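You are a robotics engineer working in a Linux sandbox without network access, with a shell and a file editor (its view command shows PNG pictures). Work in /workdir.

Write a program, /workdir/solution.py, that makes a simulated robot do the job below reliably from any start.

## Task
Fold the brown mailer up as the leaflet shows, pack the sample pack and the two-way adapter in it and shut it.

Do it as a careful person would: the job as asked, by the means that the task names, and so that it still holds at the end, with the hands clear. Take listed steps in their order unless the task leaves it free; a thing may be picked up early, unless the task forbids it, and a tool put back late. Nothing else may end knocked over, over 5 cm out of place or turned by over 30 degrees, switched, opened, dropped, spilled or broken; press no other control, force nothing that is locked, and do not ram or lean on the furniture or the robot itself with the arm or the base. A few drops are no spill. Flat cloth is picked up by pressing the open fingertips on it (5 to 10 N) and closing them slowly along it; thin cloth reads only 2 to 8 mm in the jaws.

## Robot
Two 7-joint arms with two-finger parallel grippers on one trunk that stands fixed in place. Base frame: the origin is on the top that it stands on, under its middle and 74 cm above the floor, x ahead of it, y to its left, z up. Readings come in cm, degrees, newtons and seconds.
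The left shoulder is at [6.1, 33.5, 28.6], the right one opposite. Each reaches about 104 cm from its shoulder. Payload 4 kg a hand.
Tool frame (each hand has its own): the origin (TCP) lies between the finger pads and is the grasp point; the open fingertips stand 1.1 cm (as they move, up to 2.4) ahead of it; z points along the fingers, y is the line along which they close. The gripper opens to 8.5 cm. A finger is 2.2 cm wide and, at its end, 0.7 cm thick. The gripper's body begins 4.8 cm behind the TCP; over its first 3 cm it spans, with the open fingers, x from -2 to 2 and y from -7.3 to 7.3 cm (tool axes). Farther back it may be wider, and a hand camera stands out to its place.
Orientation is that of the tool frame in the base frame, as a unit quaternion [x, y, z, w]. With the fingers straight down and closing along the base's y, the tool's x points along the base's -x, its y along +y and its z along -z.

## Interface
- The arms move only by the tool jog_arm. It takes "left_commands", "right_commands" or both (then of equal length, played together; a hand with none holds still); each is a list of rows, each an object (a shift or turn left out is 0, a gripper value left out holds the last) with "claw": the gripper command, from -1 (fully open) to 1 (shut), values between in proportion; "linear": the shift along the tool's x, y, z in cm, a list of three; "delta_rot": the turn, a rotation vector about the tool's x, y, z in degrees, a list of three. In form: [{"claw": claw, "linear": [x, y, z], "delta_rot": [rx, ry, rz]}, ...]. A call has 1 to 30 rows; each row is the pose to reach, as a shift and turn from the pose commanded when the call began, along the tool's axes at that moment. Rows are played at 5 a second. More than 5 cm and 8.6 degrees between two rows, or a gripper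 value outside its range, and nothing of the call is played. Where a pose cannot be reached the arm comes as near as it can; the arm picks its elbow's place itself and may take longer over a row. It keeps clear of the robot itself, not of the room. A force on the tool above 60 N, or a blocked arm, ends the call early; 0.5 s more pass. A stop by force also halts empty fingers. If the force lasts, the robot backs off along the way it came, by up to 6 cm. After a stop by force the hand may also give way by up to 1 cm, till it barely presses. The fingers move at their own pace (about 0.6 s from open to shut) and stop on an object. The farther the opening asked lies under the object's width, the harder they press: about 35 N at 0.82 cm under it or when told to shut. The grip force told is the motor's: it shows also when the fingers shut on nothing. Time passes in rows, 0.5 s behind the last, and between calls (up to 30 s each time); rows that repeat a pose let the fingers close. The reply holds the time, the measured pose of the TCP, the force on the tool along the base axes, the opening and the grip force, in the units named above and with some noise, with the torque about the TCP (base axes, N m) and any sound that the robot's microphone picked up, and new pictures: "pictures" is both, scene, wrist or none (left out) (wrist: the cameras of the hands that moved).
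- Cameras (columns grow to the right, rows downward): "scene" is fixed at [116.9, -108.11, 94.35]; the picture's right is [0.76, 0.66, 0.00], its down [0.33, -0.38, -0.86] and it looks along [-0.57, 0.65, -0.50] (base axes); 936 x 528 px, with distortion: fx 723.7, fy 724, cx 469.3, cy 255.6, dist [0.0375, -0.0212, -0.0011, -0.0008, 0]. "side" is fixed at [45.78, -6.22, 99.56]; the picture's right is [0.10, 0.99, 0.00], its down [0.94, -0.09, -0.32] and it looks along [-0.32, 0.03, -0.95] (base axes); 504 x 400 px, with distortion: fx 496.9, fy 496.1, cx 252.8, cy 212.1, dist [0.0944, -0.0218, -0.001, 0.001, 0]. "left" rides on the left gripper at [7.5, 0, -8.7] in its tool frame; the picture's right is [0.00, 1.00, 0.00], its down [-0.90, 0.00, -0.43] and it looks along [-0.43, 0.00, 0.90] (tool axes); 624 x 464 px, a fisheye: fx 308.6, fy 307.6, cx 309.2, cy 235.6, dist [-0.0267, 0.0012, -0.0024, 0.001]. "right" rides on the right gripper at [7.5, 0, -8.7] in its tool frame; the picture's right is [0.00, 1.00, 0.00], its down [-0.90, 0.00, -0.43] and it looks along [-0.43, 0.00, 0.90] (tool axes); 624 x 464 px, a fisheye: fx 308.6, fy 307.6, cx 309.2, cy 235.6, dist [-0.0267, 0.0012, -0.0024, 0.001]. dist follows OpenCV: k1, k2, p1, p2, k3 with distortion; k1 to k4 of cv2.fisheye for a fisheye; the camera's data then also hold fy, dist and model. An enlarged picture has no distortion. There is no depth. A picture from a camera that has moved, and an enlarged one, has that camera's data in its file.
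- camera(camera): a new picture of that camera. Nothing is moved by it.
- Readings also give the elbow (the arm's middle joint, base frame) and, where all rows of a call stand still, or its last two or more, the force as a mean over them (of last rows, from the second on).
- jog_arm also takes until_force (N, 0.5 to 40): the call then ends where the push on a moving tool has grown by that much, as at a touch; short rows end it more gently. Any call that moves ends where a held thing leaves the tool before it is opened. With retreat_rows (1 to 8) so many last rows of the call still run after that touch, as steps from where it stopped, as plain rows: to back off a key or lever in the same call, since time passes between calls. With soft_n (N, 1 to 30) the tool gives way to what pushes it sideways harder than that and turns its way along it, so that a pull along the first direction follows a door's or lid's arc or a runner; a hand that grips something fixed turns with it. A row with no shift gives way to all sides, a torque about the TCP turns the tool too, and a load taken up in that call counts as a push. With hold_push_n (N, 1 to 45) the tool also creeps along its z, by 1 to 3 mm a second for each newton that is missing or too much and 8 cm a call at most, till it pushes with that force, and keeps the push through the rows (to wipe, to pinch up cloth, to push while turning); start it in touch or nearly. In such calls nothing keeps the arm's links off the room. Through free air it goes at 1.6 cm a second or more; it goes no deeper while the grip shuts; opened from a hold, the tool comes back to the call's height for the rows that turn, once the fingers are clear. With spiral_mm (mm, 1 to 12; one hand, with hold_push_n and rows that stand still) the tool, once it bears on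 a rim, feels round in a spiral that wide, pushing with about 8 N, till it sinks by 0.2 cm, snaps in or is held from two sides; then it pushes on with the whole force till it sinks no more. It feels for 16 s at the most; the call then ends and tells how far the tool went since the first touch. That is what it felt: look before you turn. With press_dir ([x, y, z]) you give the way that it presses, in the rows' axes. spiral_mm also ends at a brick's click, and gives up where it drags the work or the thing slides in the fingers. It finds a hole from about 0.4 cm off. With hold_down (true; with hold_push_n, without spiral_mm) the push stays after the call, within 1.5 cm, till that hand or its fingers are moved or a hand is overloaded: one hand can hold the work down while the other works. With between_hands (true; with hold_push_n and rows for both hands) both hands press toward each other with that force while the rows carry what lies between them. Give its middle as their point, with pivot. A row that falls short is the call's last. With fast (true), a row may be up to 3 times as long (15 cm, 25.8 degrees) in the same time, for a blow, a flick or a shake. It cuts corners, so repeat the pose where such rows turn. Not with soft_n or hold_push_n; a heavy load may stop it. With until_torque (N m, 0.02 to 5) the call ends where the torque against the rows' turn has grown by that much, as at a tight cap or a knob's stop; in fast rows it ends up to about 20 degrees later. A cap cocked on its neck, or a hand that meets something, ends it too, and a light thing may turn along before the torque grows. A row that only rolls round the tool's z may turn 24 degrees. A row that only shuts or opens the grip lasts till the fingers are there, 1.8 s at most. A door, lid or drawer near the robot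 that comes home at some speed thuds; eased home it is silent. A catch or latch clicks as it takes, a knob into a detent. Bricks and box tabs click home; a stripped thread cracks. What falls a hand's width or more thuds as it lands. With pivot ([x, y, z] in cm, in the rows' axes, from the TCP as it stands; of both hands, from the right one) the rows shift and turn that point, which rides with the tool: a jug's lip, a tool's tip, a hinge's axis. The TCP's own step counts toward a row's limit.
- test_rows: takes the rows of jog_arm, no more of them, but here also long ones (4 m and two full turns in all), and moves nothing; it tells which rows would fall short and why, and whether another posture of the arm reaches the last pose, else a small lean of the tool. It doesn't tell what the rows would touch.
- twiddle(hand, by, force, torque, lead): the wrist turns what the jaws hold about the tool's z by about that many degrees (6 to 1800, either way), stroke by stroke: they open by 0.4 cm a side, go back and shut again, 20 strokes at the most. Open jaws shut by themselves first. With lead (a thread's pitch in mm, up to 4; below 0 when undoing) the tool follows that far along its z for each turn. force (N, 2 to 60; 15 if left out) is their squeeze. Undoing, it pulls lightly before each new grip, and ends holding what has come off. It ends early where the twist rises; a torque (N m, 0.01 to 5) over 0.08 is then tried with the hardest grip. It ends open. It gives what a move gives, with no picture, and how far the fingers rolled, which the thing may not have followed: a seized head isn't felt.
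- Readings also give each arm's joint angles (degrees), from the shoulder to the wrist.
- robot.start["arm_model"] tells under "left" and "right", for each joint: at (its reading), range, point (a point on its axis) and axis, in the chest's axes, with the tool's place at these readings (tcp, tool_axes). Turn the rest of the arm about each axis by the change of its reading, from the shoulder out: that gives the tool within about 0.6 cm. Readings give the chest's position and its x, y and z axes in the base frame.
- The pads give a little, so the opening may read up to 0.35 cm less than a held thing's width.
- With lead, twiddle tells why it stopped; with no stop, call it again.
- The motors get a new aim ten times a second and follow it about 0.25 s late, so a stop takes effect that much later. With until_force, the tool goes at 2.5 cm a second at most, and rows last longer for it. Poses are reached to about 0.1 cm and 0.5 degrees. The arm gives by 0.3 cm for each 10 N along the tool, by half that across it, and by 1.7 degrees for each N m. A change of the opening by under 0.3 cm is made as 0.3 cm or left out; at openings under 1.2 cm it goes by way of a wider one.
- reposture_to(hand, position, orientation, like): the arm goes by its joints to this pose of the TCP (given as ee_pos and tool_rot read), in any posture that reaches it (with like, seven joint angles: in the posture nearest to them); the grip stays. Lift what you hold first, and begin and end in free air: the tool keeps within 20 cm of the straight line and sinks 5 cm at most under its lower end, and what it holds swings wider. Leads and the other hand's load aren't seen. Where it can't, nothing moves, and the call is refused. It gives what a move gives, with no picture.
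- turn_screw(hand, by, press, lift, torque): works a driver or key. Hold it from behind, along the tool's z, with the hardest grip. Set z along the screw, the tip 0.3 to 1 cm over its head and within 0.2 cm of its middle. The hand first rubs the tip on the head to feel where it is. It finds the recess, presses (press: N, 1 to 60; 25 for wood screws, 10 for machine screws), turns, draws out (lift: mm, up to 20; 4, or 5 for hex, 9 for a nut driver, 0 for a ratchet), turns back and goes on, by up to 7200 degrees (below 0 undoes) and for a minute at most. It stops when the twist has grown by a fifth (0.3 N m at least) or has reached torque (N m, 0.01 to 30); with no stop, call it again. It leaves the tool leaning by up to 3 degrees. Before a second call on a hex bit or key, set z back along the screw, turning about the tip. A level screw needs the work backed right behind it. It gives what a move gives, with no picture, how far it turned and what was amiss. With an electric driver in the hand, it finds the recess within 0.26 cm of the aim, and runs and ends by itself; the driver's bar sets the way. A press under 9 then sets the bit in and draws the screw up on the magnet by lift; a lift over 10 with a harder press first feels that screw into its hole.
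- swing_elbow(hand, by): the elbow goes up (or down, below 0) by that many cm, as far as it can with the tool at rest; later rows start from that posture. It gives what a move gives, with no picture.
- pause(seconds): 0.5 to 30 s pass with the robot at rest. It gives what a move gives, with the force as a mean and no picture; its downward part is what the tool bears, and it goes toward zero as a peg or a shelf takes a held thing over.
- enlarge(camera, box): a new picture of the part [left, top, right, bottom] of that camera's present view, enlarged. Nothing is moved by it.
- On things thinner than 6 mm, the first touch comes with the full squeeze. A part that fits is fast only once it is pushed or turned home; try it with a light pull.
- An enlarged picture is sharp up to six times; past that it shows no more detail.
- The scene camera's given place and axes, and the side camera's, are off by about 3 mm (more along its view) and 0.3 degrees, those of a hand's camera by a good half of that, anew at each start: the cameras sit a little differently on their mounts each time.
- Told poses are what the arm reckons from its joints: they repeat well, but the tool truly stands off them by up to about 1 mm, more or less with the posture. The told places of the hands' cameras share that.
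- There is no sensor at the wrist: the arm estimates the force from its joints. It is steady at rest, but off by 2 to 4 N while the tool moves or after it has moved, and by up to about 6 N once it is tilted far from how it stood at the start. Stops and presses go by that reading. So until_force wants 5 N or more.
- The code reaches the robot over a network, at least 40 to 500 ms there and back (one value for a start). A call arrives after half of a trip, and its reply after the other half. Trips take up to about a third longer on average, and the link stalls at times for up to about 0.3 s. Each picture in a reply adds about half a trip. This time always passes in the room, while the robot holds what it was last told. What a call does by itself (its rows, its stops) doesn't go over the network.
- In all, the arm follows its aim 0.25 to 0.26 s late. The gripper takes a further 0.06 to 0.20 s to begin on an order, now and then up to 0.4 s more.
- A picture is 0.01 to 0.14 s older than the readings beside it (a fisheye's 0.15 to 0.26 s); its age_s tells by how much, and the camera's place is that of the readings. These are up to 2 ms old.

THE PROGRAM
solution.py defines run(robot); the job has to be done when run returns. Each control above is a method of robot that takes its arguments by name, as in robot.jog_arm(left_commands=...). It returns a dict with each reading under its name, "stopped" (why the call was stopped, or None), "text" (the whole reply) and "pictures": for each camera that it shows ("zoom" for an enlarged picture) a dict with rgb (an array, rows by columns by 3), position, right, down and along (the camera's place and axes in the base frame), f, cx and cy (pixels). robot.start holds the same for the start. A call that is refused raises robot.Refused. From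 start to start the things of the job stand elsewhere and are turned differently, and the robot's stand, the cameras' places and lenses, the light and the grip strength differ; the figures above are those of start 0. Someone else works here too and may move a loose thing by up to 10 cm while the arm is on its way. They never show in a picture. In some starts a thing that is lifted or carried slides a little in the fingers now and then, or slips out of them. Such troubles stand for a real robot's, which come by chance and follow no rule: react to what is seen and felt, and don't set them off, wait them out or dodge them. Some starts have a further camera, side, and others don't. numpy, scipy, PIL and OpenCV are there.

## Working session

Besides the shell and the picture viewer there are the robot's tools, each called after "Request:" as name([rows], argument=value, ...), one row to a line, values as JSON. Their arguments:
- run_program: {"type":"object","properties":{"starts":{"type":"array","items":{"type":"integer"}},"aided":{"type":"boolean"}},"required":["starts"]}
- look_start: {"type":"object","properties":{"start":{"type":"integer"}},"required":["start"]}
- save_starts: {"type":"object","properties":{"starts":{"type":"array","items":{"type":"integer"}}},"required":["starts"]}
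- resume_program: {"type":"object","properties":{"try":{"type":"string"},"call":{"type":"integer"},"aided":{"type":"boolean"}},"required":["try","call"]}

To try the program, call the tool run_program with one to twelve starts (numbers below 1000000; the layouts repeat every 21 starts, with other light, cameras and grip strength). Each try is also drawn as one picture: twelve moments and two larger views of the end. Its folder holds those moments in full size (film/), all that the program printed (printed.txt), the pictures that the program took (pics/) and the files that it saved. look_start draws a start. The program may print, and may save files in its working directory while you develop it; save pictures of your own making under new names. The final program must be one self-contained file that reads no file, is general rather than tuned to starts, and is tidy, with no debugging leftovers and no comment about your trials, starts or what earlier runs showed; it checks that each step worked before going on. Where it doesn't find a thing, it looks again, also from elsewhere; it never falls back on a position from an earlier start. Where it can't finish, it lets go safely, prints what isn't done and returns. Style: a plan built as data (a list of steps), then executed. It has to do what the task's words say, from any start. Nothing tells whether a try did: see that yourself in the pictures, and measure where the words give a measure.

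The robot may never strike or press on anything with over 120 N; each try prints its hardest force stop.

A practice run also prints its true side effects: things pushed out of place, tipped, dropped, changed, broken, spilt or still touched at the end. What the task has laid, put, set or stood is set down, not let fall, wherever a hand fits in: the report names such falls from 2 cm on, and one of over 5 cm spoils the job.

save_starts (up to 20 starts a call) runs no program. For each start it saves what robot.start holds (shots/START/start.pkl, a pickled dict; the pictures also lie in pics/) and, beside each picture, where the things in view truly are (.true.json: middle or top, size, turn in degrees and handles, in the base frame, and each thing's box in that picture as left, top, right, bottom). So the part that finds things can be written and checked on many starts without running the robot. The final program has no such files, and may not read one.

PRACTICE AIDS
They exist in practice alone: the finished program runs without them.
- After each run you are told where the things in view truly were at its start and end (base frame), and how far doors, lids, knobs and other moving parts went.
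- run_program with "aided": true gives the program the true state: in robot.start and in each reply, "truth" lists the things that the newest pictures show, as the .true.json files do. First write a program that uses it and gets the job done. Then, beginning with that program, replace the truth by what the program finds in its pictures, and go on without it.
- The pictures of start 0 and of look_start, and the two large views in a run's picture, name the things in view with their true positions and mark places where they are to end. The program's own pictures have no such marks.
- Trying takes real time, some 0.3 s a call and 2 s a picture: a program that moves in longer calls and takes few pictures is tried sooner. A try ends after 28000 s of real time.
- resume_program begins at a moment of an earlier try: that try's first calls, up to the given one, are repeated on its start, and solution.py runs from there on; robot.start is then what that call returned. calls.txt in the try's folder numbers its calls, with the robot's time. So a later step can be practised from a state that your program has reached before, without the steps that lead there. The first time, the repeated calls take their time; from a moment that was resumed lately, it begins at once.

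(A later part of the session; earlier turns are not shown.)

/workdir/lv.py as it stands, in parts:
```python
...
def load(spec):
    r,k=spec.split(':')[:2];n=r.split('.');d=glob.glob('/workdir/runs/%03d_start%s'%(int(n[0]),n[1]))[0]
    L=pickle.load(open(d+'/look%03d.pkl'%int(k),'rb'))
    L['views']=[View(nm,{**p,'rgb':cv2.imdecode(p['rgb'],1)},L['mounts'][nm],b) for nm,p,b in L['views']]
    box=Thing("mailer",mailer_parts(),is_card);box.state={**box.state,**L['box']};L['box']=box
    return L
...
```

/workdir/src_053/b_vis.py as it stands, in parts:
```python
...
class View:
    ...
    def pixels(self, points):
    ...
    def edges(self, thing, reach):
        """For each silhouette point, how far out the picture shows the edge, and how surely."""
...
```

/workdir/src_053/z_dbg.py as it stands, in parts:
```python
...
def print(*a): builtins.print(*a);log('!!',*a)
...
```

```bash
cd /workdir && cat src/a_head.py src/b_vis.py
```

```text
"""Folds a roll-end mailer, packs a sample pack and an adapter in it and shuts it.

Lengths are in cm, angles in degrees, forces in N. A hand is +1 (left) or -1 (right).
The mailer's frame has x along its floor and y toward its lid.
"""
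import copy
import re
from collections import namedtuple
from itertools import product

import cv2
import numpy as np
from scipy.spatial import cKDTree
from scipy.spatial.distance import cdist
from scipy.spatial.transform import Rotation

LEFT, RIGHT = 1, -1
HANDS = (LEFT, RIGHT)
HAND_NAME = {LEFT: "left", RIGHT: "right"}


class Failed(Exception):
    """A step did not do what it should."""


def require(condition, complaint):
    if not condition:
        raise Failed(complaint)


# ---------------------------------------------------------------- geometry

def sin(angle):
    return np.sin(np.radians(angle))


def cos(angle):
    return np.cos(np.radians(angle))


def wrap(angle):
    return (angle + 180) % 360 - 180


def heading(angle):
    return np.array([cos(angle), sin(angle)])


def bearing(vector):
    return np.degrees(np.arctan2(vector[1], vector[0]))


def unit(vectors):
    return vectors / (np.linalg.norm(vectors, axis=-1, keepdims=True) + 1e-12)


def turn(rotvec):
    return Rotation.from_rotvec(np.radians(rotvec)).as_matrix()


def rigid(rotation, shift):
    frame = np.eye(4)
    frame[:3, :3], frame[:3, 3] = rotation, shift
    return frame


def moved(frame, points):
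    return np.asarray(points) @ frame[:3, :3].T + frame[:3, 3]


def lifted(points, z):
    return np.c_[points, np.full(len(points), z)]


def grid(xs, ys):
    return np.stack(np.meshgrid(xs, ys, indexing="ij"), -1).reshape(-1, 2)


def rectangle(x0, x1, y0, y1):
    return [(x0, y0), (x1, y0), (x1, y1), (x0, y1)]


def symmetric(half):
    return half + [(-x, y) for x, y in half[::-1]]


def shoulder(hand):
    return np.array([6.0, 33.0 * hand, 28.6])


# ---------------------------------------------------------------- the things' shapes and colours

def ramp(value, low, high):
    return np.clip((value - low) / (high - low), 0, 1)


def tints(rgb):
    """Brightness, red over blue and green over both, the last two as shares of the whole."""
    red, green, blue = np.moveaxis(rgb, -1, 0)
    total = red + green + blue + 15
    return total / 3, (red - blue) / total, (green - (red + blue) / 2) / total


def is_card(rgb):
    light, warm, green = tints(rgb)
    return ramp(warm, .05, .10) * ramp(green, -.04, -.02) * ramp(green, .07, .05) * ramp(light, 30, 45)


def is_blue(rgb):
    light, warm, green = tints(rgb)
    return ramp(warm, -.10, -.18) * ramp(green, .07, .04) * ramp(light, 25, 40)


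def is_white(rgb):
    light, warm, green = tints(rgb)
    return ramp(light, 105, 150) * ramp(abs(warm), .10, .07) * ramp(abs(green), .06, .04)


def is_table(rgb):
    light, warm, green = tints(rgb)
    return ramp(light, 150, 120) * ramp(abs(warm), .10, .07) * ramp(abs(green), .05, .03)


class Part:
    """A convex prism; with a parent, it turns up about a hinge that runs across `outward`."""

    def __init__(self, outline, top=.3, bottom=0., parent=None, hinge=(0, 0), outward=(1, 0)):
        corners = cv2.convexHull(np.float32(outline))[:, 0].astype(float)
        sides = np.roll(corners, -1, 0) - corners
        normals = unit(sides[:, ::-1] * [1, -1])
        self.parent, self.corners = parent, corners
        self.hinge, self.axis = np.r_[hinge, .15], np.array([outward[1], -outward[0], 0])
        self.normals = np.r_[lifted(normals, 0), [[0, 0, 1], [0, 0, -1]]]
        self.offsets = np.r_[(normals * corners).sum(1), top, -bottom]
        lines = [(np.r_[a, z], np.r_[b, 0]) for a, b in zip(corners, sides) for z in (bottom, top)]
        lines += [(np.r_[a, bottom], np.array([0, 0, top - bottom])) for a in corners]
        rim = [(a + b * (k + .5) / n, unit(b)) for a, b in lines
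               for n in [int(np.linalg.norm(b) / .7)] for k in range(n)]
        self.rim, self.tangents = map(np.array, zip(*rim))
        face = lifted(grid(*[np.arange(a + .6, b, 1.1) for a, b in zip(corners.min(0), corners.max(0))]), top)
        self.face = face[(face @ self.normals[:-2].T < self.offsets[:-2] - .35).all(1)]

    def hit(self, origin, rays, limit):
        speed, room = rays @ self.normals.T, self.offsets - self.normals @ origin
        with np.errstate(divide="ignore", invalid="ignore"):
            reach = room / speed
        enter = np.where(speed < 0, reach, 0).max(1)
        leave = np.where(speed >= 0, reach, np.inf).min(1)
        return enter < np.minimum(leave, limit)


def mailer_parts():
    parts = {
        "floor": Part(rectangle(-9.33, 9.33, -5.9, 5.9)),
        "front": Part(rectangle(-9, 9, -12.2, -5.9), parent="floor", hinge=(0, -5.9), outward=(0, -1)),
        "back": Part(rectangle(-9, 9, 5.9, 12.2), parent="floor", hinge=(0, 5.9), outward=(0, 1)),
        "lid": Part(rectangle(-8.25, 8.25, 12.2, 23.63), parent="back", hinge=(0, 12.2), outward=(0, 1)),
        "tuck": Part(symmetric([(7.75, 23.63), (7.75, 27.35), (7.16, 28.76), (5.75, 29.35)]),
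                     parent="lid", hinge=(0, 23.63), outward=(0, 1)),
    }
    ear = [(9, 6.2), (14.1, 6.2), (14.4, 6.5), (14.4, 10.4), (11.95, 11.75), (9, 12.03)]
    wing = [(8.25, 23.05), (13.6, 21.1), (13.6, 17.4), (12.05, 14.74), (10.67, 13.4), (9.28, 12.6), (8.25, 12.43)]
    for h in HANDS:
        for name, outline, parent, hinge in (
                ("front ear", [(x, -y) for x, y in ear], "front", 9),
                ("back ear", ear, "back", 9),
                ("wing", wing, "lid", 8.25),
                ("outer", rectangle(9.33, 15.63, -6.1, 6.1), "floor", 9.33),
                ("ridge", rectangle(15.63, 16.3, -5.9, 5.9), ("outer", h), 15.63),
                ("inner", [(16.3, -5.63), (22.45, -5.35), (22.45, 5.35), (16.3, 5.63)], ("ridge", h), 16.3)):
            parts[name, h] = Part([(h * x, y) for x, y in outline],
                                  parent=parent, hinge=(h * hinge, 0), outward=(h, 0))
    return parts


class Thing:
    """A shape with a colour. Its state holds its place and the angle of each hinge."""

    def __init__(self, name, parts, colour):
        self.name, self.parts, self.colour = name, parts, colour
        self.state = dict.fromkeys(["x", "y", "z", "yaw", "pitch"] + [k for k in parts if parts[k].parent], 0.)

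    def __getitem__(self, key):
        return self.state[key]

    def varied(self, changes):
        other = copy.copy(self)
        other.state = {**self.state, **changes}
        return other

    def at(self, x, y, yaw):
        return self.varied({"x": x, "y": y, "yaw": yaw})

    @property
    def centre(self):
        return np.array([self["x"], self["y"]])

    def frames(self):
        rotation = turn([0, 0, self["yaw"]]) @ turn([0, self["pitch"], 0])
        frames = {None: rigid(rotation, [self["x"], self["y"], self["z"]])}
        for key, part in self.parts.items():
            swing = turn(part.axis * self.state.get(key, 0))
            frames[key] = frames[part.parent] @ rigid(swing, part.hinge - swing @ part.hinge)
        return frames

    def points(self, kind, keys=None):
        frames = self.frames()
        return np.concatenate([moved(frames[k], getattr(self.parts[k], kind)) for k in keys or self.parts])

    def tangents(self):
        frames = self.frames()
        return np.concatenate([p.tangents @ frames[k][:3, :3].T for k, p in self.parts.items()])

    def hit(self, origin, targets, limit=np.inf):
        """Whether the rays from the origin through the targets meet the thing; the targets are at 1."""
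        frames, found = self.frames(), np.zeros(len(targets), bool)
        for key, part in self.parts.items():
            rotation, shift = frames[key][:3, :3], frames[key][:3, 3]
            found |= part.hit((origin - shift) @ rotation, (targets - origin) @ rotation, limit)
        return found

    def branch(self, key):
        """The part and all that hang on it."""
        return [key] + [k for child, p in self.parts.items() if p.parent == key for k in self.branch(child)]


# ---------------------------------------------------------------- seeing

class View:
    """One picture with its camera, corrected by `mount`, and the balls that stand for the robot in it."""

    def __init__(self, name, picture, mount, balls):
        self.name, self.picture, self.balls = name, picture, balls
        self.rgb = picture["rgb"].astype(np.float32)
        self.screens = []
        self.place(mount)

    def past(self, screen):
        """The same view, blind to what a known thing hides."""
        other = copy.copy(self)
        other.screens = self.screens + [screen]
        return other

    def place(self, mount):
        axes = np.array([self.picture[k] for k in ("right", "down", "along")])
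        self.origin = self.picture["position"] + mount[:3] @ axes
        self.axes = turn(mount[3:]).T @ axes

    def pixels(self, points):
        lens = self.picture
        x, y, z = np.moveaxis((points - self.origin) @ self.axes.T, -1, 0)
        k = lens.get("dist")
        if lens.get("model") == "fisheye":
            radius = np.hypot(x, y) + 1e-9
            angle = np.minimum(np.arctan2(radius, z), 1.5)
            scale = angle * np.polyval([*k[3::-1], 1], angle ** 2) / radius
            a, b = x * scale, y * scale
        else:
            a, b = np.clip([x, y] / np.maximum(z, 1e-3), -1.2, 1.2)
            if k is not None:
                r2 = a * a + b * b
                scale = np.polyval([k[4], k[1], k[0], 1], r2)
                a, b = (a * scale + 2 * k[2] * a * b + k[3] * (r2 + 2 * a * a),
                        b * scale + 2 * k[3] * a * b + k[2] * (r2 + 2 * b * b))
        return lens["f"] * a + lens["cx"], lens.get("fy", lens["f"]) * b + lens["cy"]

    def colours(self, points):
        u, v = (np.float32(c).reshape(len(points), -1) for c in self.pixels(points))
        return cv2.remap(self.rgb, u, v, cv2.INTER_LINEAR).reshape(points.shape)

    def sees(self, points):
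        """Whether the points are in the picture and not behind the robot."""
        u, v = self.pixels(points)
        rows, columns = self.rgb.shape[:2]
        seen = (u > 6) & (u < columns - 7) & (v > 6) & (v < rows - 7)
        if self.picture.get("model") == "fisheye":
            seen &= np.hypot(u - columns / 2, v - rows / 2) < .48 * columns
        rays, centres = points[seen] - self.origin, self.balls[:, :3] - self.origin
        along = unit(rays) @ centres.T
        nearest = np.clip(along, 0, np.linalg.norm(rays, axis=1)[:, None])
        misses = (centres ** 2).sum(1) - 2 * nearest * along + nearest ** 2
        seen[seen] = (misses > self.balls[:, 3] ** 2).all(1)
        for screen in self.screens:
            seen[seen] = ~screen.hit(self.origin, points[seen], .98)
        return seen

    def outline(self, thing):
        """The visible points of the thing's silhouette: their indices, places and outward normals."""
        points = thing.points("rim")
        index = np.flatnonzero(self.sees(points))
        points = points[index]
        normals = unit(np.cross(points - self.origin, thing.tangents()[index]))
        normals[thing.hit(self.origin, points + .03 * normals)] *= -1
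        keep = thing.hit(self.origin, points - .25 * normals)
        for distance in (.03, .35, .7):
            keep &= ~thing.hit(self.origin, points + distance * normals)
        return index[keep], points[keep], normals[keep]

    def edges(self, thing, reach):
        """For each silhouette point, how far out the picture shows the edge, and how surely."""
        index, points, normals = self.outline(thing)
        if len(index) < 4:
            return index[:0], points[:0], normals[:0], np.zeros(0), np.zeros(0)
        pixel = np.linalg.norm(points - self.origin, axis=1) / self.picture["f"]
        count = int(min(reach / np.median(pixel), 40)) + 6
        offsets = np.arange(-count, count + 1) * pixel[:, None]
        colours = self.colours(points[:, None] + offsets[..., None] * normals[:, None])
        inside = cv2.blur(thing.colour(cv2.blur(colours, (3, 1))), (2, 1))
        gate = inside[:, 2:-5] * (1 - inside[:, 6:-1])
        slope = np.linalg.norm(colours[:, 2:] - colours[:, :-2], axis=-1)
        merit = gate * slope[:, 3:-2] / (1 + (offsets[:, 4:-3] / reach) ** 2)
        rows, best = np.arange(len(index)), merit.argmax(1)
        around = np.stack([slope[rows, best + 3 + k] for k in range(-2, 3)], 1) ** 2 + 1e-6
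        offset = offsets[rows, best + 4] + pixel * (around @ np.arange(-2, 3)) / around.sum(1)
        return index, points, normals, offset, gate[rows, best] * ramp(slope[rows, best + 3], 5, 20)


def evidence(views, colour, points):
    """For each point: in how many views it has the colour, and in how many it plainly has not."""
    has, lacks = np.zeros((2, len(points)))
    for view in views:
        seen = view.sees(points)
        if seen.any():
            match = colour(view.colours(points[seen]))
            has[seen] += match
            lacks[seen] += 1 - match
    return has, lacks


def search(thing, views, xs, ys, yaws, ring=False, keep=1):
    """The places, on a grid of 1 cm, where the thing's colour best fills its shape."""
    shape = thing.at(0, 0, 0)
    inner = shape.points("face")
    inner = inner[::1 + len(inner) // 400]
    outer = np.zeros((0, 3))
    if ring:
        outer = grid(np.arange(-30, 31), np.arange(-30, 35)).astype(float)
        gap = np.linalg.norm(outer[:, None] - shape.points("rim")[:, :2], axis=-1).min(1)
        outer = lifted(outer, inner[:, 2].min() * .7)
        outer = outer[(gap > 1.5) & (gap < 2.6) & ~shape.hit(np.array([0, 0, 1e4]), outer)]
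    points, signs = np.r_[inner, outer], np.r_[np.ones(len(inner)), -np.ones(len(outer))]
    margin = int(np.linalg.norm(points[:, :2], axis=1).max()) + 2
    xs, ys = (np.arange(int(a) - margin, int(b) + margin + 1) for a, b in (xs, ys))
    levels, layers = np.round(points[:, 2] / 1.5), []
    for level in np.unique(levels):
        for sign in np.unique(signs[levels == level]):
            chosen = points[(levels == level) & (signs == sign)]
            has, lacks = evidence(views, thing.colour, lifted(grid(xs, ys), chosen[:, 2].mean()))
            worth = has - 1.5 * lacks if sign > 0 else .3 * lacks - has
            layers.append((chosen[:, :2], np.float32(worth / (has + lacks + 1)).reshape(len(xs), len(ys))))
    scores = []
    for yaw in yaws:
        score = 0
        for chosen, worth in layers:
            kernel = np.zeros((2 * margin + 1,) * 2, np.float32)
            cells = np.round(chosen @ turn([0, 0, yaw])[:2, :2].T).astype(int) + margin
            np.add.at(kernel, tuple(cells.T), 1)
            score = score + cv2.matchTemplate(worth, kernel, cv2.TM_CCORR)
        scores.append(score)
    scores, found = np.array(scores), []
    for _ in range(keep):
        k, i, j = np.unravel_index(scores.argmax(), scores.shape)
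        found.append(thing.at(xs[margin + i], ys[margin + j], yaws[k]))
        scores[:, max(i - 5, 0):i + 6, max(j - 5, 0):j + 6] = -np.inf
    return found


def fit(thing, views, doubts, mounts=None, reaches=(2, 1.2, .7, .4, .3)):
    """Pulls the thing's silhouette onto the edges in the pictures.

    `doubts` names the free entries of its state with how far each may be off. With `mounts`,
    the cameras' corrections are found as well and written there.
    """
    keys, names = list(doubts), sorted({view.name for view in views})
    spreads = [doubts[k] for k in keys]
    for name in names:
        size = (1 if name in HAND_NAME.values() else 2) * (.17 if mounts else .04)
        spreads += [size] * 6
    prior = np.diag(np.array(spreads, float) ** -2)
    start, change = thing, np.zeros(len(spreads))
    for reach in reaches:
        rim = thing.points("rim")
        motion = np.stack([thing.varied({k: thing[k] + .01}).points("rim") - rim for k in keys], -1) / .01
        rows, targets, weights = [], [], []
        for view in views:
            index, points, normals, offset, sure = view.edges(thing, reach)
            row = np.zeros((len(index), len(spreads)))
            row[:, :len(keys)] = np.einsum("pi,pik->pk", normals, motion[index])
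            first = len(keys) + 6 * names.index(view.name)
            row[:, first:first + 3] = -normals @ view.axes.T
            row[:, first + 3:first + 6] = -np.radians(np.cross(points - view.origin, normals) @ view.axes.T)
            pixel = np.linalg.norm(points - view.origin, axis=1) / view.picture["f"]
            rows.append(row), targets.append(offset), weights.append(sure / (.1 ** 2 + pixel ** 2))
        rows, targets, weights = np.concatenate(rows), np.concatenate(targets), np.concatenate(weights)
        step = np.zeros(len(spreads))
        for scale in np.array([1, .5, .3, .3]) * reach:
            weighted = rows.T * weights / (1 + ((targets - rows @ step) / scale) ** 2) ** 2
            step = np.linalg.solve(weighted @ rows + prior, weighted @ targets - prior @ change)
        if not mounts:
            step[len(keys):] = 0
        change += step
        thing = start.varied({k: start[k] + change[i] for i, k in enumerate(keys)})
        if mounts:
            for i, name in enumerate(names):
                mounts[name] = mounts[name] + step[len(keys) + 6 * i:][:6]
            for view in views:
                view.place(mounts[view.name])
    return thing


def support(thing, views):
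    """The share of the thing's visible silhouette that the pictures bear out."""
    found = [view.edges(thing, .4)[3:] for view in views]
    offset, sure = (np.concatenate(column) for column in zip(*found))
    return np.sum((sure > .4) & (abs(offset) < .3)) / (len(sure) + 8)


def credit(item, views):
    """How well a block stands out in the pictures: by its edges, its own colour and another one all round it."""
    rim = item.points("rim")
    around = rim + 1.6 * lifted(unit(rim[:, :2] - item.centre), 0)
    around[:, 2] = item["z"]
    has, lacks = evidence(views, item.colour, item.points("face"))
    stray, bare = evidence([view.past(item) for view in views], item.colour, around)
    return (support(item, views) ** .5 * ramp(has.sum() / (has + lacks + .05).sum(), .4, .75)
            * ramp(stray.sum() / (stray + bare + .02).sum(), .3, .1) * ramp((bare > .5).mean(), .25, .65))


def likeliest(thing, views, choices, keys):
    """Of several variations of the thing's state, the one whose parts `keys` best explain the pictures."""
    options = [thing.varied(choice) for choice in choices]
    points = np.concatenate([option.points("face", keys) for option in options])
    points = points[::1 + len(points) // 2500]
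    scores = np.zeros(len(options))
    for view in views:
        seen = points[view.sees(points)]
        if len(seen):
            match = 2 * thing.colour(view.colours(seen)) - 1
            scores += [match @ option.hit(view.origin, seen) for option in options]
    return options[np.flatnonzero(scores >= scores.max() - 2)[0]]


def chain(points, radius):
    """Balls (x, y, z, radius) that cover a line through the points."""
    pieces = [np.linspace(a, b, 2 + int(np.linalg.norm(np.subtract(a, b)) / radius))
              for a, b in zip(points, points[1:])]
    return lifted(np.concatenate(pieces), radius)


def tool_frame(reading, hand):
    name = HAND_NAME[hand]
    return rigid(Rotation.from_quat(reading[name + "_tool_rot"]).as_matrix(), reading[name + "_ee_pos"])


def hand_balls(tool, opening, with_camera=True):
    balls = [chain(moved(tool, [(0, 0, -31), (0, 0, -16)]), 5.2)]
    for side in (1, -1):
        finger = [(0, side * (opening / 2 + .5), 1.2), (0, side * (opening / 2 + 1), -2), (0, side * 5.3, -6)]
        balls += [chain(moved(tool, finger), 1.7), chain(moved(tool, [(0, side * 2, -7), (0, side * 2, -13)]), 3.8)]
    if with_camera:
        balls.append(chain(moved(tool, [(7.5, -3.5, -10.5), (7.5, 3.5, -10.5), (-4, 0, -11)]), 2.8))
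    return np.concatenate(balls)


def robot_balls(reading, camera):
    balls = [chain([(0, 0, 2), (0, 0, 10)], 5.5), chain([(0, 0, 10), (0, 0, 90)], 2.5)]
    for hand, name in HAND_NAME.items():
        tool = tool_frame(reading, hand)
        joints = [shoulder(hand) * [1, 1, 0], shoulder(hand), reading[name + "_elbow"], moved(tool, (0, 0, -31))]
        balls += [chain(joints, 5.6), hand_balls(tool, reading[name + "_width"], camera != name)]
    return np.concatenate(balls)
```

```bash
cd /workdir && cat src/d_job.py src/z_dbg.py; cat lv.py t3.py t8.py
```

```text
# ---------------------------------------------------------------- what is known of the job

WALL, FLOOR_TOP, ITEM_TOP = 6.3, .3, 1.9
ROOM_BEFORE_LEAFLET = 14
PLACE_DOUBTS = {"x": 1.5, "y": 1.5, "yaw": 5}


class Job:
    def __init__(self, robot):
        self.arms = Arms(robot)
        self.eyes = Eyes(robot, self.arms)
        self.box = Thing("mailer", mailer_parts(), is_card)
        self.items = {
            "sample pack": Thing("sample pack", {"body": Part(rectangle(-4.5, 4.5, -2.5, 2.5), ITEM_TOP)}, is_blue),
            "adapter": Thing("adapter", {"body": Part(rectangle(-2.7, 2.7, -2, 2), ITEM_TOP)}, is_white)}
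        self.found = set()
        self.folds = {}
        self.holds = dict.fromkeys(HANDS)
        self.edge = self.table_end = self.backdrop = None
        self.lead = RIGHT
        self.views, self.overview = [], []

    def fitted(self, guess, **changes):
        doubts = {**PLACE_DOUBTS, **dict.fromkeys(self.folds, 4)}
        return fit(guess, self.views, doubts, **changes)

    def look(self):
        """Finds the mailer anew, folded as far as the job has come."""
        self.views = self.eyes.views()
        guess = self.box.varied(self.folds)
        box = self.fitted(guess)
        if support(box, self.views) < .6:
            around = [(c - 15, c + 15) for c in guess.centre]
            others = search(guess, self.views, *around, guess["yaw"] + np.arange(-48, 49, 4), keep=2)
            box = max([box] + [self.fitted(other) for other in others], key=lambda b: support(b, self.views))
        require(support(box, self.views) > .35, "the mailer does not look as it should")
        self.box = box
        return box

    def angle(self, key, choices):
        """Looks how far a hinge is folded. The expected angle comes first among the choices."""
        self.folds[key] = choices[0]
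        self.look()
        box = likeliest(self.box, self.views, [{key: a} for a in choices], self.box.branch(key))
        self.folds[key] = box[key]
        self.box = self.fitted(box)
        self.folds[key] = self.box[key]
        return self.box[key]

    def sight(self, name, views, near=None, least=.72):
        """Looks for an item in the views, near a place or all over the table."""
        views = [view.past(self.box) for view in views]
        known = self.items[name].varied({"z": 0, "pitch": 0})
        spans = [(-8, self.table_end + 1), (-56, 56)] if near is None else [(c - 13, c + 13) for c in near]
        guesses = search(known, views, *spans, np.arange(0, 180, 10), True, 8 if near is None else 3)
        items = [fit(guess, views, {"x": 2, "y": 2, "yaw": 20}, reaches=(1.2, .8, .5, .4, .3))
                 for guess in [known] * (name in self.found) + guesses]
        credits = [credit(item, views) + .2 * (name in self.found and np.linalg.norm(item.centre - known.centre) < 1)
                   for item in items]
        if max(credits) < least:
            return None
        self.items[name] = items[np.argmax(credits)]
        self.found.add(name)
        return self.items[name]


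def at(box, hand, x, y, z, facing=0., lean_x=0., lean_y=0., opening=0.):
    """A pose given in the mailer's frame, mirrored for the right hand."""
    rotation = turn([0, 0, box["yaw"]])[:2, :2]
    return pose(*(box.centre + rotation @ [hand * x, y]), z, box["yaw"] - 90 + hand * facing,
                rotation @ [hand * lean_x, lean_y], opening)


def head_on(box):
    """The mailer's frame, turned half round if the lid points away from the robot."""
    return box.varied({"yaw": box["yaw"] % 180})


def front_of(box):
    return heading(box["yaw"] - 90)


def within_reach(box, hand, *place, **hand_pose):
    """As `at`, leaning toward the mailer's front as far as the arm needs, with z at the lowest corner."""
    return by_corner(eased(hand, at(box, hand, *place, **hand_pose), front_of(box)))


def hover(job, hand):
    return pose(max(job.box["x"] + 2, 30), job.box["y"] + 18 * hand, 17, 70 * hand, opening=8.5)


def clear(job, *hands):
    """Lifts empty hands off the work, to where their cameras see it."""
    arms, paths = job.arms, {}
    for hand in hands:
        if job.holds[hand] == "press":
            arms.rise(hand, 3)
        job.holds[hand] = None
        paths[hand] = [raised(arms.aim[hand], max(12 - arms.aim[hand][2], 0)), hover(job, hand)]
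    arms.travel(paths)


def press_floor(job, hand, x, y, lean, force):
    def spot():
        return within_reach(head_on(job.box), hand, x, y, FLOOR_TOP + .3, lean_x=lean)
    job.arms.travel({hand: [raised(job.arms.aim[hand], max(12 - job.arms.aim[hand][2], 0)), raised(spot(), 11)]})
    job.look()
    job.arms.travel({hand: [raised(spot(), 11), spot()]})
    job.holds[hand] = "press"
    job.arms.press(hand, force)
    job.look()
    if np.linalg.norm((spot() - job.arms.aim[hand])[:2]) > 1.5:
        clear(job, hand)
        raise Failed("the mailer has moved")


def hold_floor(job, hand, x=4.2, y=1.2, lean=13.):
    """This hand holds the floor down, the other is free, and the mailer's place is fresh."""
    if job.holds[-hand]:
        clear(job, -hand)
    if job.holds[hand] == "press":
        job.look()
    else:
        press_floor(job, hand, x, y, lean, 40)


def pinch(job, hand, p, thickness, what):
    job.holds[hand] = what
    job.arms.move({hand: opened(p, 0)}, step=.5, dwell=2)
    check_pinch(job, hand, thickness)


def check_pinch(job, hand, thickness):
    require(-.2 < job.arms.width(hand) - thickness < .4, f"the {job.holds[hand]} is not between the fingers")


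def let_go(job, hand, opening=3., distance=7.):
    arms = job.arms
    arms.move({hand: opened(arms.aim[hand], opening)}, step=.5, dwell=1)
    job.holds[hand] = None
    arms.travel({hand: withdrawn(arms.aim[hand], distance)})


# ---------------------------------------------------------------- finding everything

def table_end(views, y):
    """How far ahead of the robot the bare table ends."""
    xs = np.arange(12, 70, .2)
    points = lifted(grid(xs, y + np.arange(-25, 26)), 0)
    table, other = evidence(views, is_table, points)
    card = evidence(views, is_card, points)[0]
    return xs[np.cumsum((table - other + card).reshape(len(xs), -1).sum(1)).argmax()]


def survey(job):
    """Looks from several sides, with the flat blank as the cameras' calibration target.

    The lid points to the leaflet. Where that is ahead, the work is kept short of it as of a table's edge.
    """
    arms, eyes = job.arms, job.eyes
    everywhere = (-5, 55), (-40, 40), np.arange(-180, 180, 4)
    middle = search(job.box, eyes.views(), *everywhere, ring=True)[0]["y"] / 2
    eyes.mounts = {name: np.zeros(6) for name in eyes.cameras}
    views = []
    for facing, apart in ((-90, 18), (0, 24), (90, 14)):
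        arms.travel({h: pose(33, middle + h * apart, 24, h * facing, opening=8.5) for h in HANDS})
        views += eyes.views(eyes.cameras if facing >= 0 else eyes.cameras[:2])
    box = search(job.box, views, *everywhere, ring=True)[0]
    box = fit(box, views, {"x": 3, "y": 3, "yaw": 8}, eyes.mounts, reaches=(2, 1.5, 1, .7, .4, .3, .3))
    require(min(support(box, views[:2]), support(box, views[-4:])) > .6, "the flat mailer is not found")
    job.box, job.overview = box.varied({"yaw": wrap(box["yaw"] - 90) + 90}), views
    job.edge = job.table_end = table_end(views, box["y"])
    if sin(box["yaw"]) < 0:
        job.backdrop, job.edge = job.table_end, job.table_end - ROOM_BEFORE_LEAFLET
        job.lead = RIGHT if box["y"] > 0 else LEFT
    for name in job.items:
        job.sight(name, views)
    clear(job, *HANDS)


# ======== DEV WRAPPER
import pickle, sys, builtins, time
_L=open('log.txt','w');_T={};_S={'n':0,'look':0,'shown':{},'low':99,'job':None}
def log(*a): _L.write(' '.join(map(str,a))+'\n');_L.flush()
def print(*a): builtins.print(*a);log('!!',*a)
_K={'front':'front wall','back':'back wall','lid':'lid','tuck':'tuck flap','outer':'outer wall','ridge':'wall top','inner':'inner wall','wing':'lid wing','front ear':'front ear','back ear':'back ear'}
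def _tn(k): return _K[k] if isinstance(k,str) else ('right ' if k[1]>0 else 'left ')+_K[k[0]]
def _sn(k): return {'front':'fw','back':'bw','lid':'lid','tuck':'tk'}[k] if isinstance(k,str) else {'outer':'O','ridge':'T','inner':'I','wing':'W','front ear':'fe','back ear':'be'}[k[0]]+('L' if k[1]>0 else 'R')
def _who():
    f=sys._getframe(2);n=[]
    while f and f.f_code.co_name!='carry_out':
        if f.f_code.co_name not in('move','travel','call','<listcomp>','views','_look','<lambda>','act'): n.append(f.f_code.co_name)
        f=f.f_back
    return '<'.join(n[:2])
def _changes():
    out=[]
    for k in _S['job'].box.parts:
        t=_T.get(_tn(k)) if k!='floor' else None
        if t and abs(t['now']-_S['shown'].get(k,0))>1.5: _S['shown'][k]=t['now'];out.append(f"{_sn(k)}={t['now']:.0f}")
    for n in ('brown mailer','sample pack','two-way adapter'):
        if n in _T:
            t=_T[n];v=np.r_[t['centre'],t['yaw']/8,t['tilt']/8]
            if np.abs(v-_S['shown'].get(n,0)).max()>.15: _S['shown'][n]=v;out.append(f"{n[0]}@{t['centre']} {t['yaw']:.0f}/{t['tilt']}".replace(', ',','))
    return ' '.join(out)
class _Spy:
    def __init__(s,r): s._r=r;s.start=r.start;s.Refused=r.Refused;s.note(r.start)
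    def note(s,r):
        for t in r.get('truth') or []: _T[t['name'].replace('brown mailer ','')]=t
    def __getattr__(s,name):
        def call(**kw):
            _S['n']+=1;r=getattr(s._r,name)(**kw);s.note(r);_S['t']=r.get('clock',_S.get('t',0))
            if name=='test_rows' and 'fall short' in r['text']: log('. test',r['text'][:4],re.search(r'\(row.*?;.*?;',r['text']+'(row;;')[0][:90])
            if name=='jog_arm':
                ex=[l[:230] for l in r['text'].split('\n') if not l.startswith(('clock','left_','right_','chest','stops so far')) and 'joints allow' not in l]
                f=lambda v:','.join('%.0f'%x for x in v)
                F=[f"{n[0].upper()}F({f(r[n+'_contact_force'])})w{r[n+'_width']:.1f}" for n in('left','right') if n+'_commands' in kw and np.linalg.norm(r[n+'_contact_force'])>5.5 and 'hold_push_n' not in kw]
                low=[f"{n}elbow({f(r[n+'_elbow'])})" for n in('left','right') if n+'_commands' in kw and r[n+'_elbow'][2]<33]
                ch=_changes()
                if ex or F or ch or low: log('*' if [e for e in ex if 'left the tool' not in e and 'click' not in e] or low else '.',f"#{_S['n']} t{r['clock']:.0f}",_who(),*F,*low,ch,*[e if 'left the tool' not in e else 'LEFT' for e in ex])
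            return r
        return call
def _err(job):
    t=_T.get('brown mailer');b=job.box
    if not t: return 'at %.1f,%.1f,%.1f '%(b['x'],b['y'],b['yaw'])+' '.join(f"{_sn(k)}={b[k]:.0f}" for k in job.folds)
    e=b.centre-t['centre'][:2]
    return 'err %.2f,%.2f,%.1f '%(*e,wrap(b['yaw']-t['yaw']))+' '.join(f"{_sn(k)}{b[k]-_T[_tn(k)]['now']:+.0f}" for k in job.folds if _tn(k) in _T and abs(b[k]-_T[_tn(k)]['now'])>2.5)
def _dump(job,tag):
    _S['look']+=1
    pickle.dump(dict(tag=tag,views=[(v.name,{**v.picture,'rgb':cv2.imencode('.png',v.picture['rgb'])[1]},v.balls) for v in job.views],mounts=job.eyes.mounts,box=job.box.state,folds=dict(job.folds),truth=dict(_T),items={k:v.state for k,v in job.items.items()}),open('look%03d.pkl'%_S['look'],'wb'))
_look0=Job.look
def _look(job):
    try: return _look0(job)
    finally: _dump(job,_who());log('L',f"{_S['look']} #{_S['n']}",_who(),'s%.2f'%support(job.box,job.views),_err(job))
Job.look=_look
_angle0=Job.angle
def _angle(job,key,ch):
    a=_angle0(job,key,ch);log('A',_sn(key),'%.1f'%a,'true',_T.get(_tn(key),{}).get('now'));return a
Job.angle=_angle
_sight0=Job.sight
def _sight(job,name,views,near=None,**k):
    it=_sight0(job,name,views,near,**k);t=_T.get({'adapter':'two-way adapter'}.get(name,name));keep=job.views;job.views=views;_dump(job,'sight '+name);job.views=keep
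    log('I',_S['look'],name,it and '%.1f,%.1f,%.0f s%.2f'%(it['x'],it['y'],it['yaw'],support(it,views)),'true',t and (t['centre'],t['yaw']));return it
Job.sight=_sight
_cg0=choose_grasp
def choose_grasp(job,item,leans,dest):
    t=time.time();c=_cg0(job,item,leans,dest);log('G',item.name,c and (c[0].hand,round(c[0].facing),c[0].lean,c[1][:4].round().tolist()),'%.0fs'%(time.time()-t));return c
def _state(job): return dict(box=job.box.state,folds=dict(job.folds),holds=dict(job.holds),edge=job.edge,table_end=job.table_end,backdrop=job.backdrop,lead=job.lead,mounts=job.eyes.mounts,cameras=job.eyes.cameras,found=set(job.found),items={k:v.state for k,v in job.items.items()},aim={h:job.arms.aim[h].tolist() for h in HANDS},n=_S['n'])
_co0=carry_out
def carry_out(job,step):
    log('==',PLAN.index(step),step.what,[np.round(job.arms.reading[n+'_joint angles'][:3]).astype(int).tolist() for n in('left','right')],f"#{_S['n']} t{_S.get('t',0):.0f}");pickle.dump(_state(job),open('state%02d.pkl'%PLAN.index(step),'wb'))
    ok=_co0(job,step)
    if step is PLAN[0]: job.views=job.overview;_dump(job,'survey')
    if step is PLAN[0]: log('E %.1f'%(job.edge or 0),_err(job))
    return ok
def run(robot):
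    job=_S['job']=Job(_Spy(robot))
    if NOSIDE: job.eyes.cameras=job.eyes.cameras[:3]
    if RESUME:
        s=RESUME;job.box.state=s['box'];job.folds=s['folds'];job.holds=s['holds'];job.edge=s['edge'];job.table_end=s.get('table_end',s['edge']);job.backdrop=s.get('backdrop');job.lead=s['lead'];job.eyes.mounts={k:np.array(v) for k,v in s['mounts'].items()};job.eyes.cameras=s['cameras'];job.found=s['found'];_S['n']=s['n']
        for k,v in s['items'].items(): job.items[k].state=v
        job.arms.aim={h:np.array(v) for h,v in s['aim'].items()}
    for step in PLAN[FIRST:LAST]:
        if not carry_out(job,step) and step.needed: log('FAILED',step.what);break
    else: log('DONE',f"t{_S.get('t',0):.0f}")
    log('END',_changes())
"""lv.py RUN.START:LOOK[:item] ... -> pics/a.png crops round the item (or whole views)"""
import sys,glob,pickle,cv2,numpy as np
exec(''.join(open(f).read() for f in sorted(glob.glob('/workdir/src/[a-y]_*.py'))))
def load(spec):
    r,k=spec.split(':')[:2];n=r.split('.');d=glob.glob('/workdir/runs/%03d_start%s'%(int(n[0]),n[1]))[0]
    L=pickle.load(open(d+'/look%03d.pkl'%int(k),'rb'))
    L['views']=[View(nm,{**p,'rgb':cv2.imdecode(p['rgb'],1)},L['mounts'][nm],b) for nm,p,b in L['views']]
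    box=Thing("mailer",mailer_parts(),is_card);box.state={**box.state,**L['box']};L['box']=box
    return L
if __name__=='__main__':
    rows=[]
    for s in sys.argv[1:]:
        L=load(s);nm={'s':'sample pack','t':'two-way adapter','b':'brown mailer'}[s.split(':')[2]];row=[]
        c=np.array(L['truth'][nm]['centre'],float)
        for v in L['views'][:4]:
            u,w=v.pixels(c[None]);u,w=int(u[0]),int(w[0]);r=int((9 if nm[0]!='b' else 22)*v.picture['f']/np.linalg.norm(c-v.origin))
            im=cv2.warpAffine(v.picture['rgb'],np.float32([[110/r,0,110-u*110/r],[0,110/r,110-w*110/r]]),(220,220))
            cv2.putText(im,s+' '+v.name+str(int(v.past(L['box']).sees(c[None]+[0,0,1])[0])),(2,12),0,.4,(255,255,0));row.append(im)
        rows.append(np.hstack(row+[np.zeros((220,220,3),np.uint8)]*(3-len(row)))[:,:660])
    if len(rows)%2: rows.append(rows[0]*0)
    cv2.imwrite('/workdir/pics/a.png',np.vstack([np.hstack(rows[i:i+2]) for i in range(0,len(rows),2)])[...,::-1])
from lv import *
import time
def job_of(L):
    j=Job.__new__(Job);j.box=L['box'];j.found=set()
    j.items={"sample pack": Thing("sample pack", {"body": Part(rectangle(-4.5, 4.5, -2.5, 2.5), ITEM_TOP)}, is_blue),"adapter": Thing("adapter", {"body": Part(rectangle(-2.7, 2.7, -2, 2), ITEM_TOP)}, is_white)}
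    return j
if __name__=='__main__':
  t0=time.time();n=0
  for d in sorted(glob.glob('runs/044*')):
    out=[];seen=set()
    E=[float(l.split()[1]) for l in open(d+'/log.txt') if l.startswith('E ')][0]
    for l in open(d+'/log.txt'):
        if not l.startswith('I '): continue
        k=int(l.split()[1]);L=load(f'44.{d[14:]}:{k}');name=L['tag'][6:];T=L['truth'].get({'adapter':'two-way adapter'}.get(name,name))
        key=(name,len(L['views']),tuple(np.round(L['views'][0].origin/3)))
        if key in seen or len(L['views'])<3: continue
        seen.add(key)
        if not T or T['centre'][2]>1.5: continue
        j=job_of(L);j.edge=E;it=j.sight(name,L['views']);n+=1
        c=np.array(T['centre'][:2])-(.9*heading(T['yaw']) if name=='adapter' else 0)
        e=it and min(np.linalg.norm(it.centre-c),np.linalg.norm(it.centre-2*np.array(T['centre'][:2])+c))
        out.append(f"{k}{name[0]}:"+('%.1f/%.2f'%(e,credit(it,[v.past(j.box) for v in L['views']])) if it else 'None'))
    print(d[14:],*out)
  print(n,time.time()-t0)
from t3 import *
def comps(item,views):
    rim=item.points("rim");around=rim+1.6*lifted(unit(rim[:,:2]-item.centre),0);around[:,2]=item['z']
    has,lacks=evidence(views,item.colour,item.points("face"))
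    stray,bare=evidence([v.past(item) for v in views],item.colour,around)
    return 'sup%.2f own%.2f seen%.2f stray%.2f ring%.2f credit%.2f'%(support(item,views),has.sum()/(has+lacks+.05).sum(),(has>.5).mean(),stray.sum()/(stray+bare+.02).sum(),(bare>.5).mean(),credit(item,views))
for k in sys.argv[1:]:
    L=load(k);name=L['tag'][6:];T=L['truth'][{'adapter':'two-way adapter'}.get(name,name)];j=job_of(L);vs=[v.past(j.box) for v in L['views']]
    it=fit(j.items[name].at(*T['centre'][:2],T['yaw']).varied({'z':0}),vs,{"x":2,"y":2,"yaw":20},reaches=(1.2,.8,.5,.4,.3))
    print(k,name[0],it.centre.round(1),T['centre'],comps(it,vs))
```

```bash
cd /workdir && for s in 131 133 134; do echo == $s; python3 sm.py 53.$s s 24 24 | cut -c1-220; done; echo; grep -n '^I ' runs/053_start117/log.txt | cut -c1-150
```

```text
== 131
== 24 shut the lid [[36, 38, -2], [43, 20, 4]] #510 t643
L 68 #514 hold_box<shut_lid s0.93 err 0.07,0.01,0.2
. #515 t651 shut_lid t@[29.6,3.3,1.3] -2/0
. #516 t654 shut_lid lid=54 tk=65
. #517 t656 shut_lid tk=112
. #518 t658 shut_lid lid=65 tk=103
. #520 t661 shut_lid lid=68
. #521 t665 shut_lid lid=91 tk=89
L 69 #528 s0.92 err 0.07,-0.05,0.0
A lid 81.6 true 90.9
!! Trouble with 'shut the lid': the lid does not stay shut.
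L 70 #534 hold_box<shut_lid s0.84 err 0.07,-0.03,0.1 fw+3 lid-9
L 71 #540 hold_box<shut_lid s0.88 err 0.08,-0.03,0.2 fw+4 lid-3
L 72 #554 s0.90 err 0.13,-0.05,0.0 fw+3 lid-4
A lid 83.0 true 90.8
!! Trouble with 'shut the lid': the lid does not stay shut.
FAILED shut the lid
END 
== 133
== 24 shut the lid [[38, 38, 4], [25, 21, -18]] #524 t556
L 72 #528 hold_box<shut_lid s0.86 err -0.04,0.09,-0.1
. #529 t562 shut_lid TL=93
. #530 t564 shut_lid lid=56 tk=62
. #531 t566 shut_lid tk=115
. #532 t568 shut_lid lid=68 tk=103
. #535 t574 shut_lid lid=91 tk=88
L 73 #542 s0.83 err -0.10,0.00,-0.1
A lid 84.3 true 91.3
!! Trouble with 'shut the lid': the lid does not stay shut.
L 74 #548 hold_box<shut_lid s0.79 err -0.11,0.00,-0.2 lid-6
L 75 #554 hold_box<shut_lid s0.80 err -0.07,0.02,-0.0 lid-3
L 76 #568 s0.82 err -0.07,0.03,-0.0
A lid 84.0 true 91.1
!! Trouble with 'shut the lid': the lid does not stay shut.
FAILED shut the lid
END 
== 134
== 24 shut the lid [[43, 38, 13], [28, 21, -15]] #504 t644
L 68 #508 hold_box<shut_lid s0.93 err -0.11,-0.07,-0.0
. #510 t656 shut_lid lid=57
. #511 t658 shut_lid tk=114
. #512 t660 shut_lid lid=69 tk=102
. #515 t667 shut_lid lid=91 tk=88
. #518 t672 clear<shut_lid RF(-5,-0,-2)w8.5 
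L 69 #522 s0.89 err -0.14,-0.03,0.1
A lid 82.6 true 91.2
!! Trouble with 'shut the lid': the lid does not stay shut.
L 70 #528 hold_box<shut_lid s0.81 err -0.12,-0.02,-0.0 lid-8 tk+4
L 71 #534 hold_box<shut_lid s0.89 err -0.13,-0.07,0.0 fw+3 lid-3
L 72 #548 s0.86 err -0.08,0.01,0.2
A lid 82.5 true 91.1
!! Trouble with 'shut the lid': the lid does not stay shut.
FAILED shut the lid
END 

3:I 1 sample pack 23.1,41.3,148 s0.85 true ([23.1, 41.3, 1.0], 149.0)
4:I 2 adapter None true ([19.3, -28.5, 1.0], 157.0)
29:I 11 sample pack 23.2,41.3,148 s0.78 true ([23.1, 41.3, 1.0], 149.0)
32:I 13 adapter None true ([19.3, -28.5, 1.0], 157.0)
33:I 14 adapter None true ([19.3, -28.5, 1.0], 157.0)
34:I 15 adapter None true ([19.3, -28.5, 1.0], 157.0)
35:I 16 adapter None true ([19.3, -28.5, 1.0], 157.0)
36:I 17 adapter None true ([19.3, -28.5, 1.0], 157.0)
37:I 18 adapter None true ([19.3, -28.5, 1.0], 157.0)
60:I 27 sample pack None true ([23.1, 41.3, 1.0], 149.0)
61:I 28 sample pack None true ([23.1, 41.3, 1.0], 149.0)
62:I 29 sample pack 23.1,41.3,148 s0.81 true ([23.1, 41.3, 1.0], 149.0)
65:I 31 adapter None true ([19.3, -28.5, 1.0], 157.0)
66:I 32 adapter None true ([19.3, -28.5, 1.0], 157.0)
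67:I 33 adapter None true ([19.3, -28.5, 1.0], 157.0)
68:I 34 adapter None true ([19.3, -28.5, 1.0], 157.0)
69:I 35 adapter None true ([19.3, -28.5, 1.0], 157.0)
70:I 36 adapter None true ([19.3, -28.5, 1.0], 157.0)
196:I 69 sample pack 23.1,41.4,148 s0.71 true ([23.1, 41.3, 1.0], 149.0)
198:I 70 sample pack 23.0,41.3,149 s0.89 true ([23.1, 41.3, 1.0], 149.0)
199:I 71 sample pack 23.0,41.3,149 s0.89 true ([23.1, 41.3, 1.0], 149.0)
207:I 73 sample pack 21.6,3.2,-2 s0.66 true ([22.2, 3.2, 1.3], 178.0)
210:I 75 adapter None true ([19.3, -28.4, 1.0], 155.0)
211:I 76 adapter None true ([19.3, -28.4, 1.0], 155.0)
212:I 77 adapter None true ([19.3, -28.4, 1.0], 155.0)
213:I 78 adapter None true ([19.3, -28.4, 1.0], 155.0)
214:I 79 adapter None true ([19.3, -28.4, 1.0], 155.0)
215:I 80 adapter None true ([19.3, -28.4, 1.0], 155.0)
218:I 82 adapter None true ([19.3, -28.4, 1.0], 155.0)
219:I 83 adapter None true ([19.3, -28.4, 1.0], 155.0)
220:I 84 adapter None true ([19.3, -28.4, 1.0], 155.0)
221:I 85 adapter None true ([19.3, -28.4, 1.0], 155.0)
222:I 86 adapter None true ([19.3, -28.4, 1.0], 155.0)
223:I 87 adapter None true ([19.3, -28.4, 1.0], 155.0)
226:I 89 adapter None true ([19.3, -28.4, 1.0], 155.0)
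227:I 90 adapter None true ([19.3, -28.4, 1.0], 155.0)
228:I 91 adapter None true ([19.3, -28.4, 1.0], 155.0)
229:I 92 adapter None true ([19.3, -28.4, 1.0], 155.0)
230:I 93 adapter None true ([19.3, -28.4, 1.0], 155.0)
231:I 94 adapter None true ([19.3, -28.4, 1.0], 155.0)
234:I 96 adapter None true ([19.3, -28.4, 1.0], 155.0)
235:I 97 adapter None true ([19.3, -28.4, 1.0], 155.0)
236:I 98 adapter None true ([19.3, -28.4, 1.0], 155.0)
237:I 99 adapter None true ([19.3, -28.4, 1.0], 155.0)
238:I 100 adapter None true ([19.3, -28.4, 1.0], 155.0)
239:I 101 adapter None true ([19.3, -28.4, 1.0], 155.0)
242:I 103 adapter None true ([19.3, -28.4, 1.0], 155.0)
243:I 104 adapter None true ([19.3, -28.4, 1.0], 155.0)
244:I 105 adapter None true ([19.3, -28.4, 1.0], 155.0)
245:I 106 adapter None true ([19.3, -28.4, 1.0], 155.0)
246:I 107 adapter None true ([19.3, -28.4, 1.0], 155.0)
247:I 108 adapter None true ([19.3, -28.4, 1.0], 155.0)
250:I 110 adapter None true ([19.3, -28.4, 1.0], 155.0)
251:I 111 adapter None true ([19.3, -28.4, 1.0], 155.0)
252:I 112 adapter None true ([19.3, -28.4, 1.0], 155.0)
253:I 113 adapter None true ([19.3, -28.4, 1.0], 155.0)
254:I 114 adapter None true ([19.3, -28.4, 1.0], 155.0)
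255:I 115 adapter None true ([19.3, -28.4, 1.0], 155.0)
```

```bash
cd /workdir && cat > t10.py <<'EOF'
from lv import *
rows=[]
for s in sys.argv[1:]:
    L=load(s);b=L['box'];row=[]
    print(s,{k:round(v,1) for k,v in b.state.items() if k in ('back','lid','tuck','front')}, {k:round(v) for k,v in L['folds'].items()})
    c=np.r_[b.centre,4]
    for v in L['views'][:3]:
        u,w=v.pixels(c[None]);u,w=u[0],w[0];r=14*v.picture['f']/np.linalg.norm(c-v.origin);S=200
        M=np.float32([[S/r,0,S-u*S/r],[0,S/r,S-w*S/r]])
        im=cv2.warpAffine(v.picture['rgb'],M,(2*S,2*S),flags=cv2.INTER_CUBIC)
        idx,pts,nrm,off,sure=v.edges(b,.4)
        if len(pts):
            U,W=v.pixels(pts)
            for x,y,o,su in zip(U,W,off,sure):
                cv2.circle(im,(int(S+(x-u)*S/r),int(S+(y-w)*S/r)),1,(0,255,0) if su>.4 and abs(o)<.3 else (255,0,0),-1)
        row.append(im)
    rows.append(np.hstack(row))
cv2.imwrite('/workdir/pics/a.png',np.vstack(rows)[...,::-1])
EOF
python3 t10.py 53.131:69 53.134:69; grep -h '^A lid' runs/053*/log.txt runs/049*/log.txt | awk '$5>85' | tr '\n' ';'
```

```text
53.131:69 {'front': np.float64(91.8), 'back': np.float64(90.3), 'lid': np.float64(90.0), 'tuck': np.float64(90.0)} {'front': 89, ('front ear', 1): 86, ('back ear', 1): 86, ('front ear', -1): 86, ('back ear', -1): 86, 'back': 90, 'lid': 90, ('outer', -1): 90, ('ridge', -1): 90, ('inner', -1): 90, ('outer', 1): 90, ('ridge', 1): 90, ('inner', 1): 90, ('wing', 1): 90, ('wing', -1): 90, 'tuck': 90}
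53.134:69 {'front': np.float64(91.4), 'back': np.float64(90.3), 'lid': np.float64(90.0), 'tuck': np.float64(90.0)} {'front': 89, ('front ear', 1): 86, ('back ear', 1): 87, ('front ear', -1): 86, ('back ear', -1): 87, 'back': 90, 'lid': 90, ('outer', -1): 90, ('ridge', -1): 90, ('inner', -1): 90, ('outer', 1): 90, ('ridge', 1): 90, ('inner', 1): 90, ('wing', 1): 90, ('wing', -1): 90, 'tuck': 90}
A lid 89.5 true 91.5;A lid 81.6 true 90.9;A lid 83.0 true 90.8;A lid 84.3 true 91.3;A lid 84.0 true 91.1;A lid 82.6 true 91.2;A lid 82.5 true 91.1;A lid 90.0 true 90.6;A lid 90.0 true 91.2;A lid 90.0 true 90.4;A lid 90.0 true 91.1;A lid 89.8 true 91.4;
```

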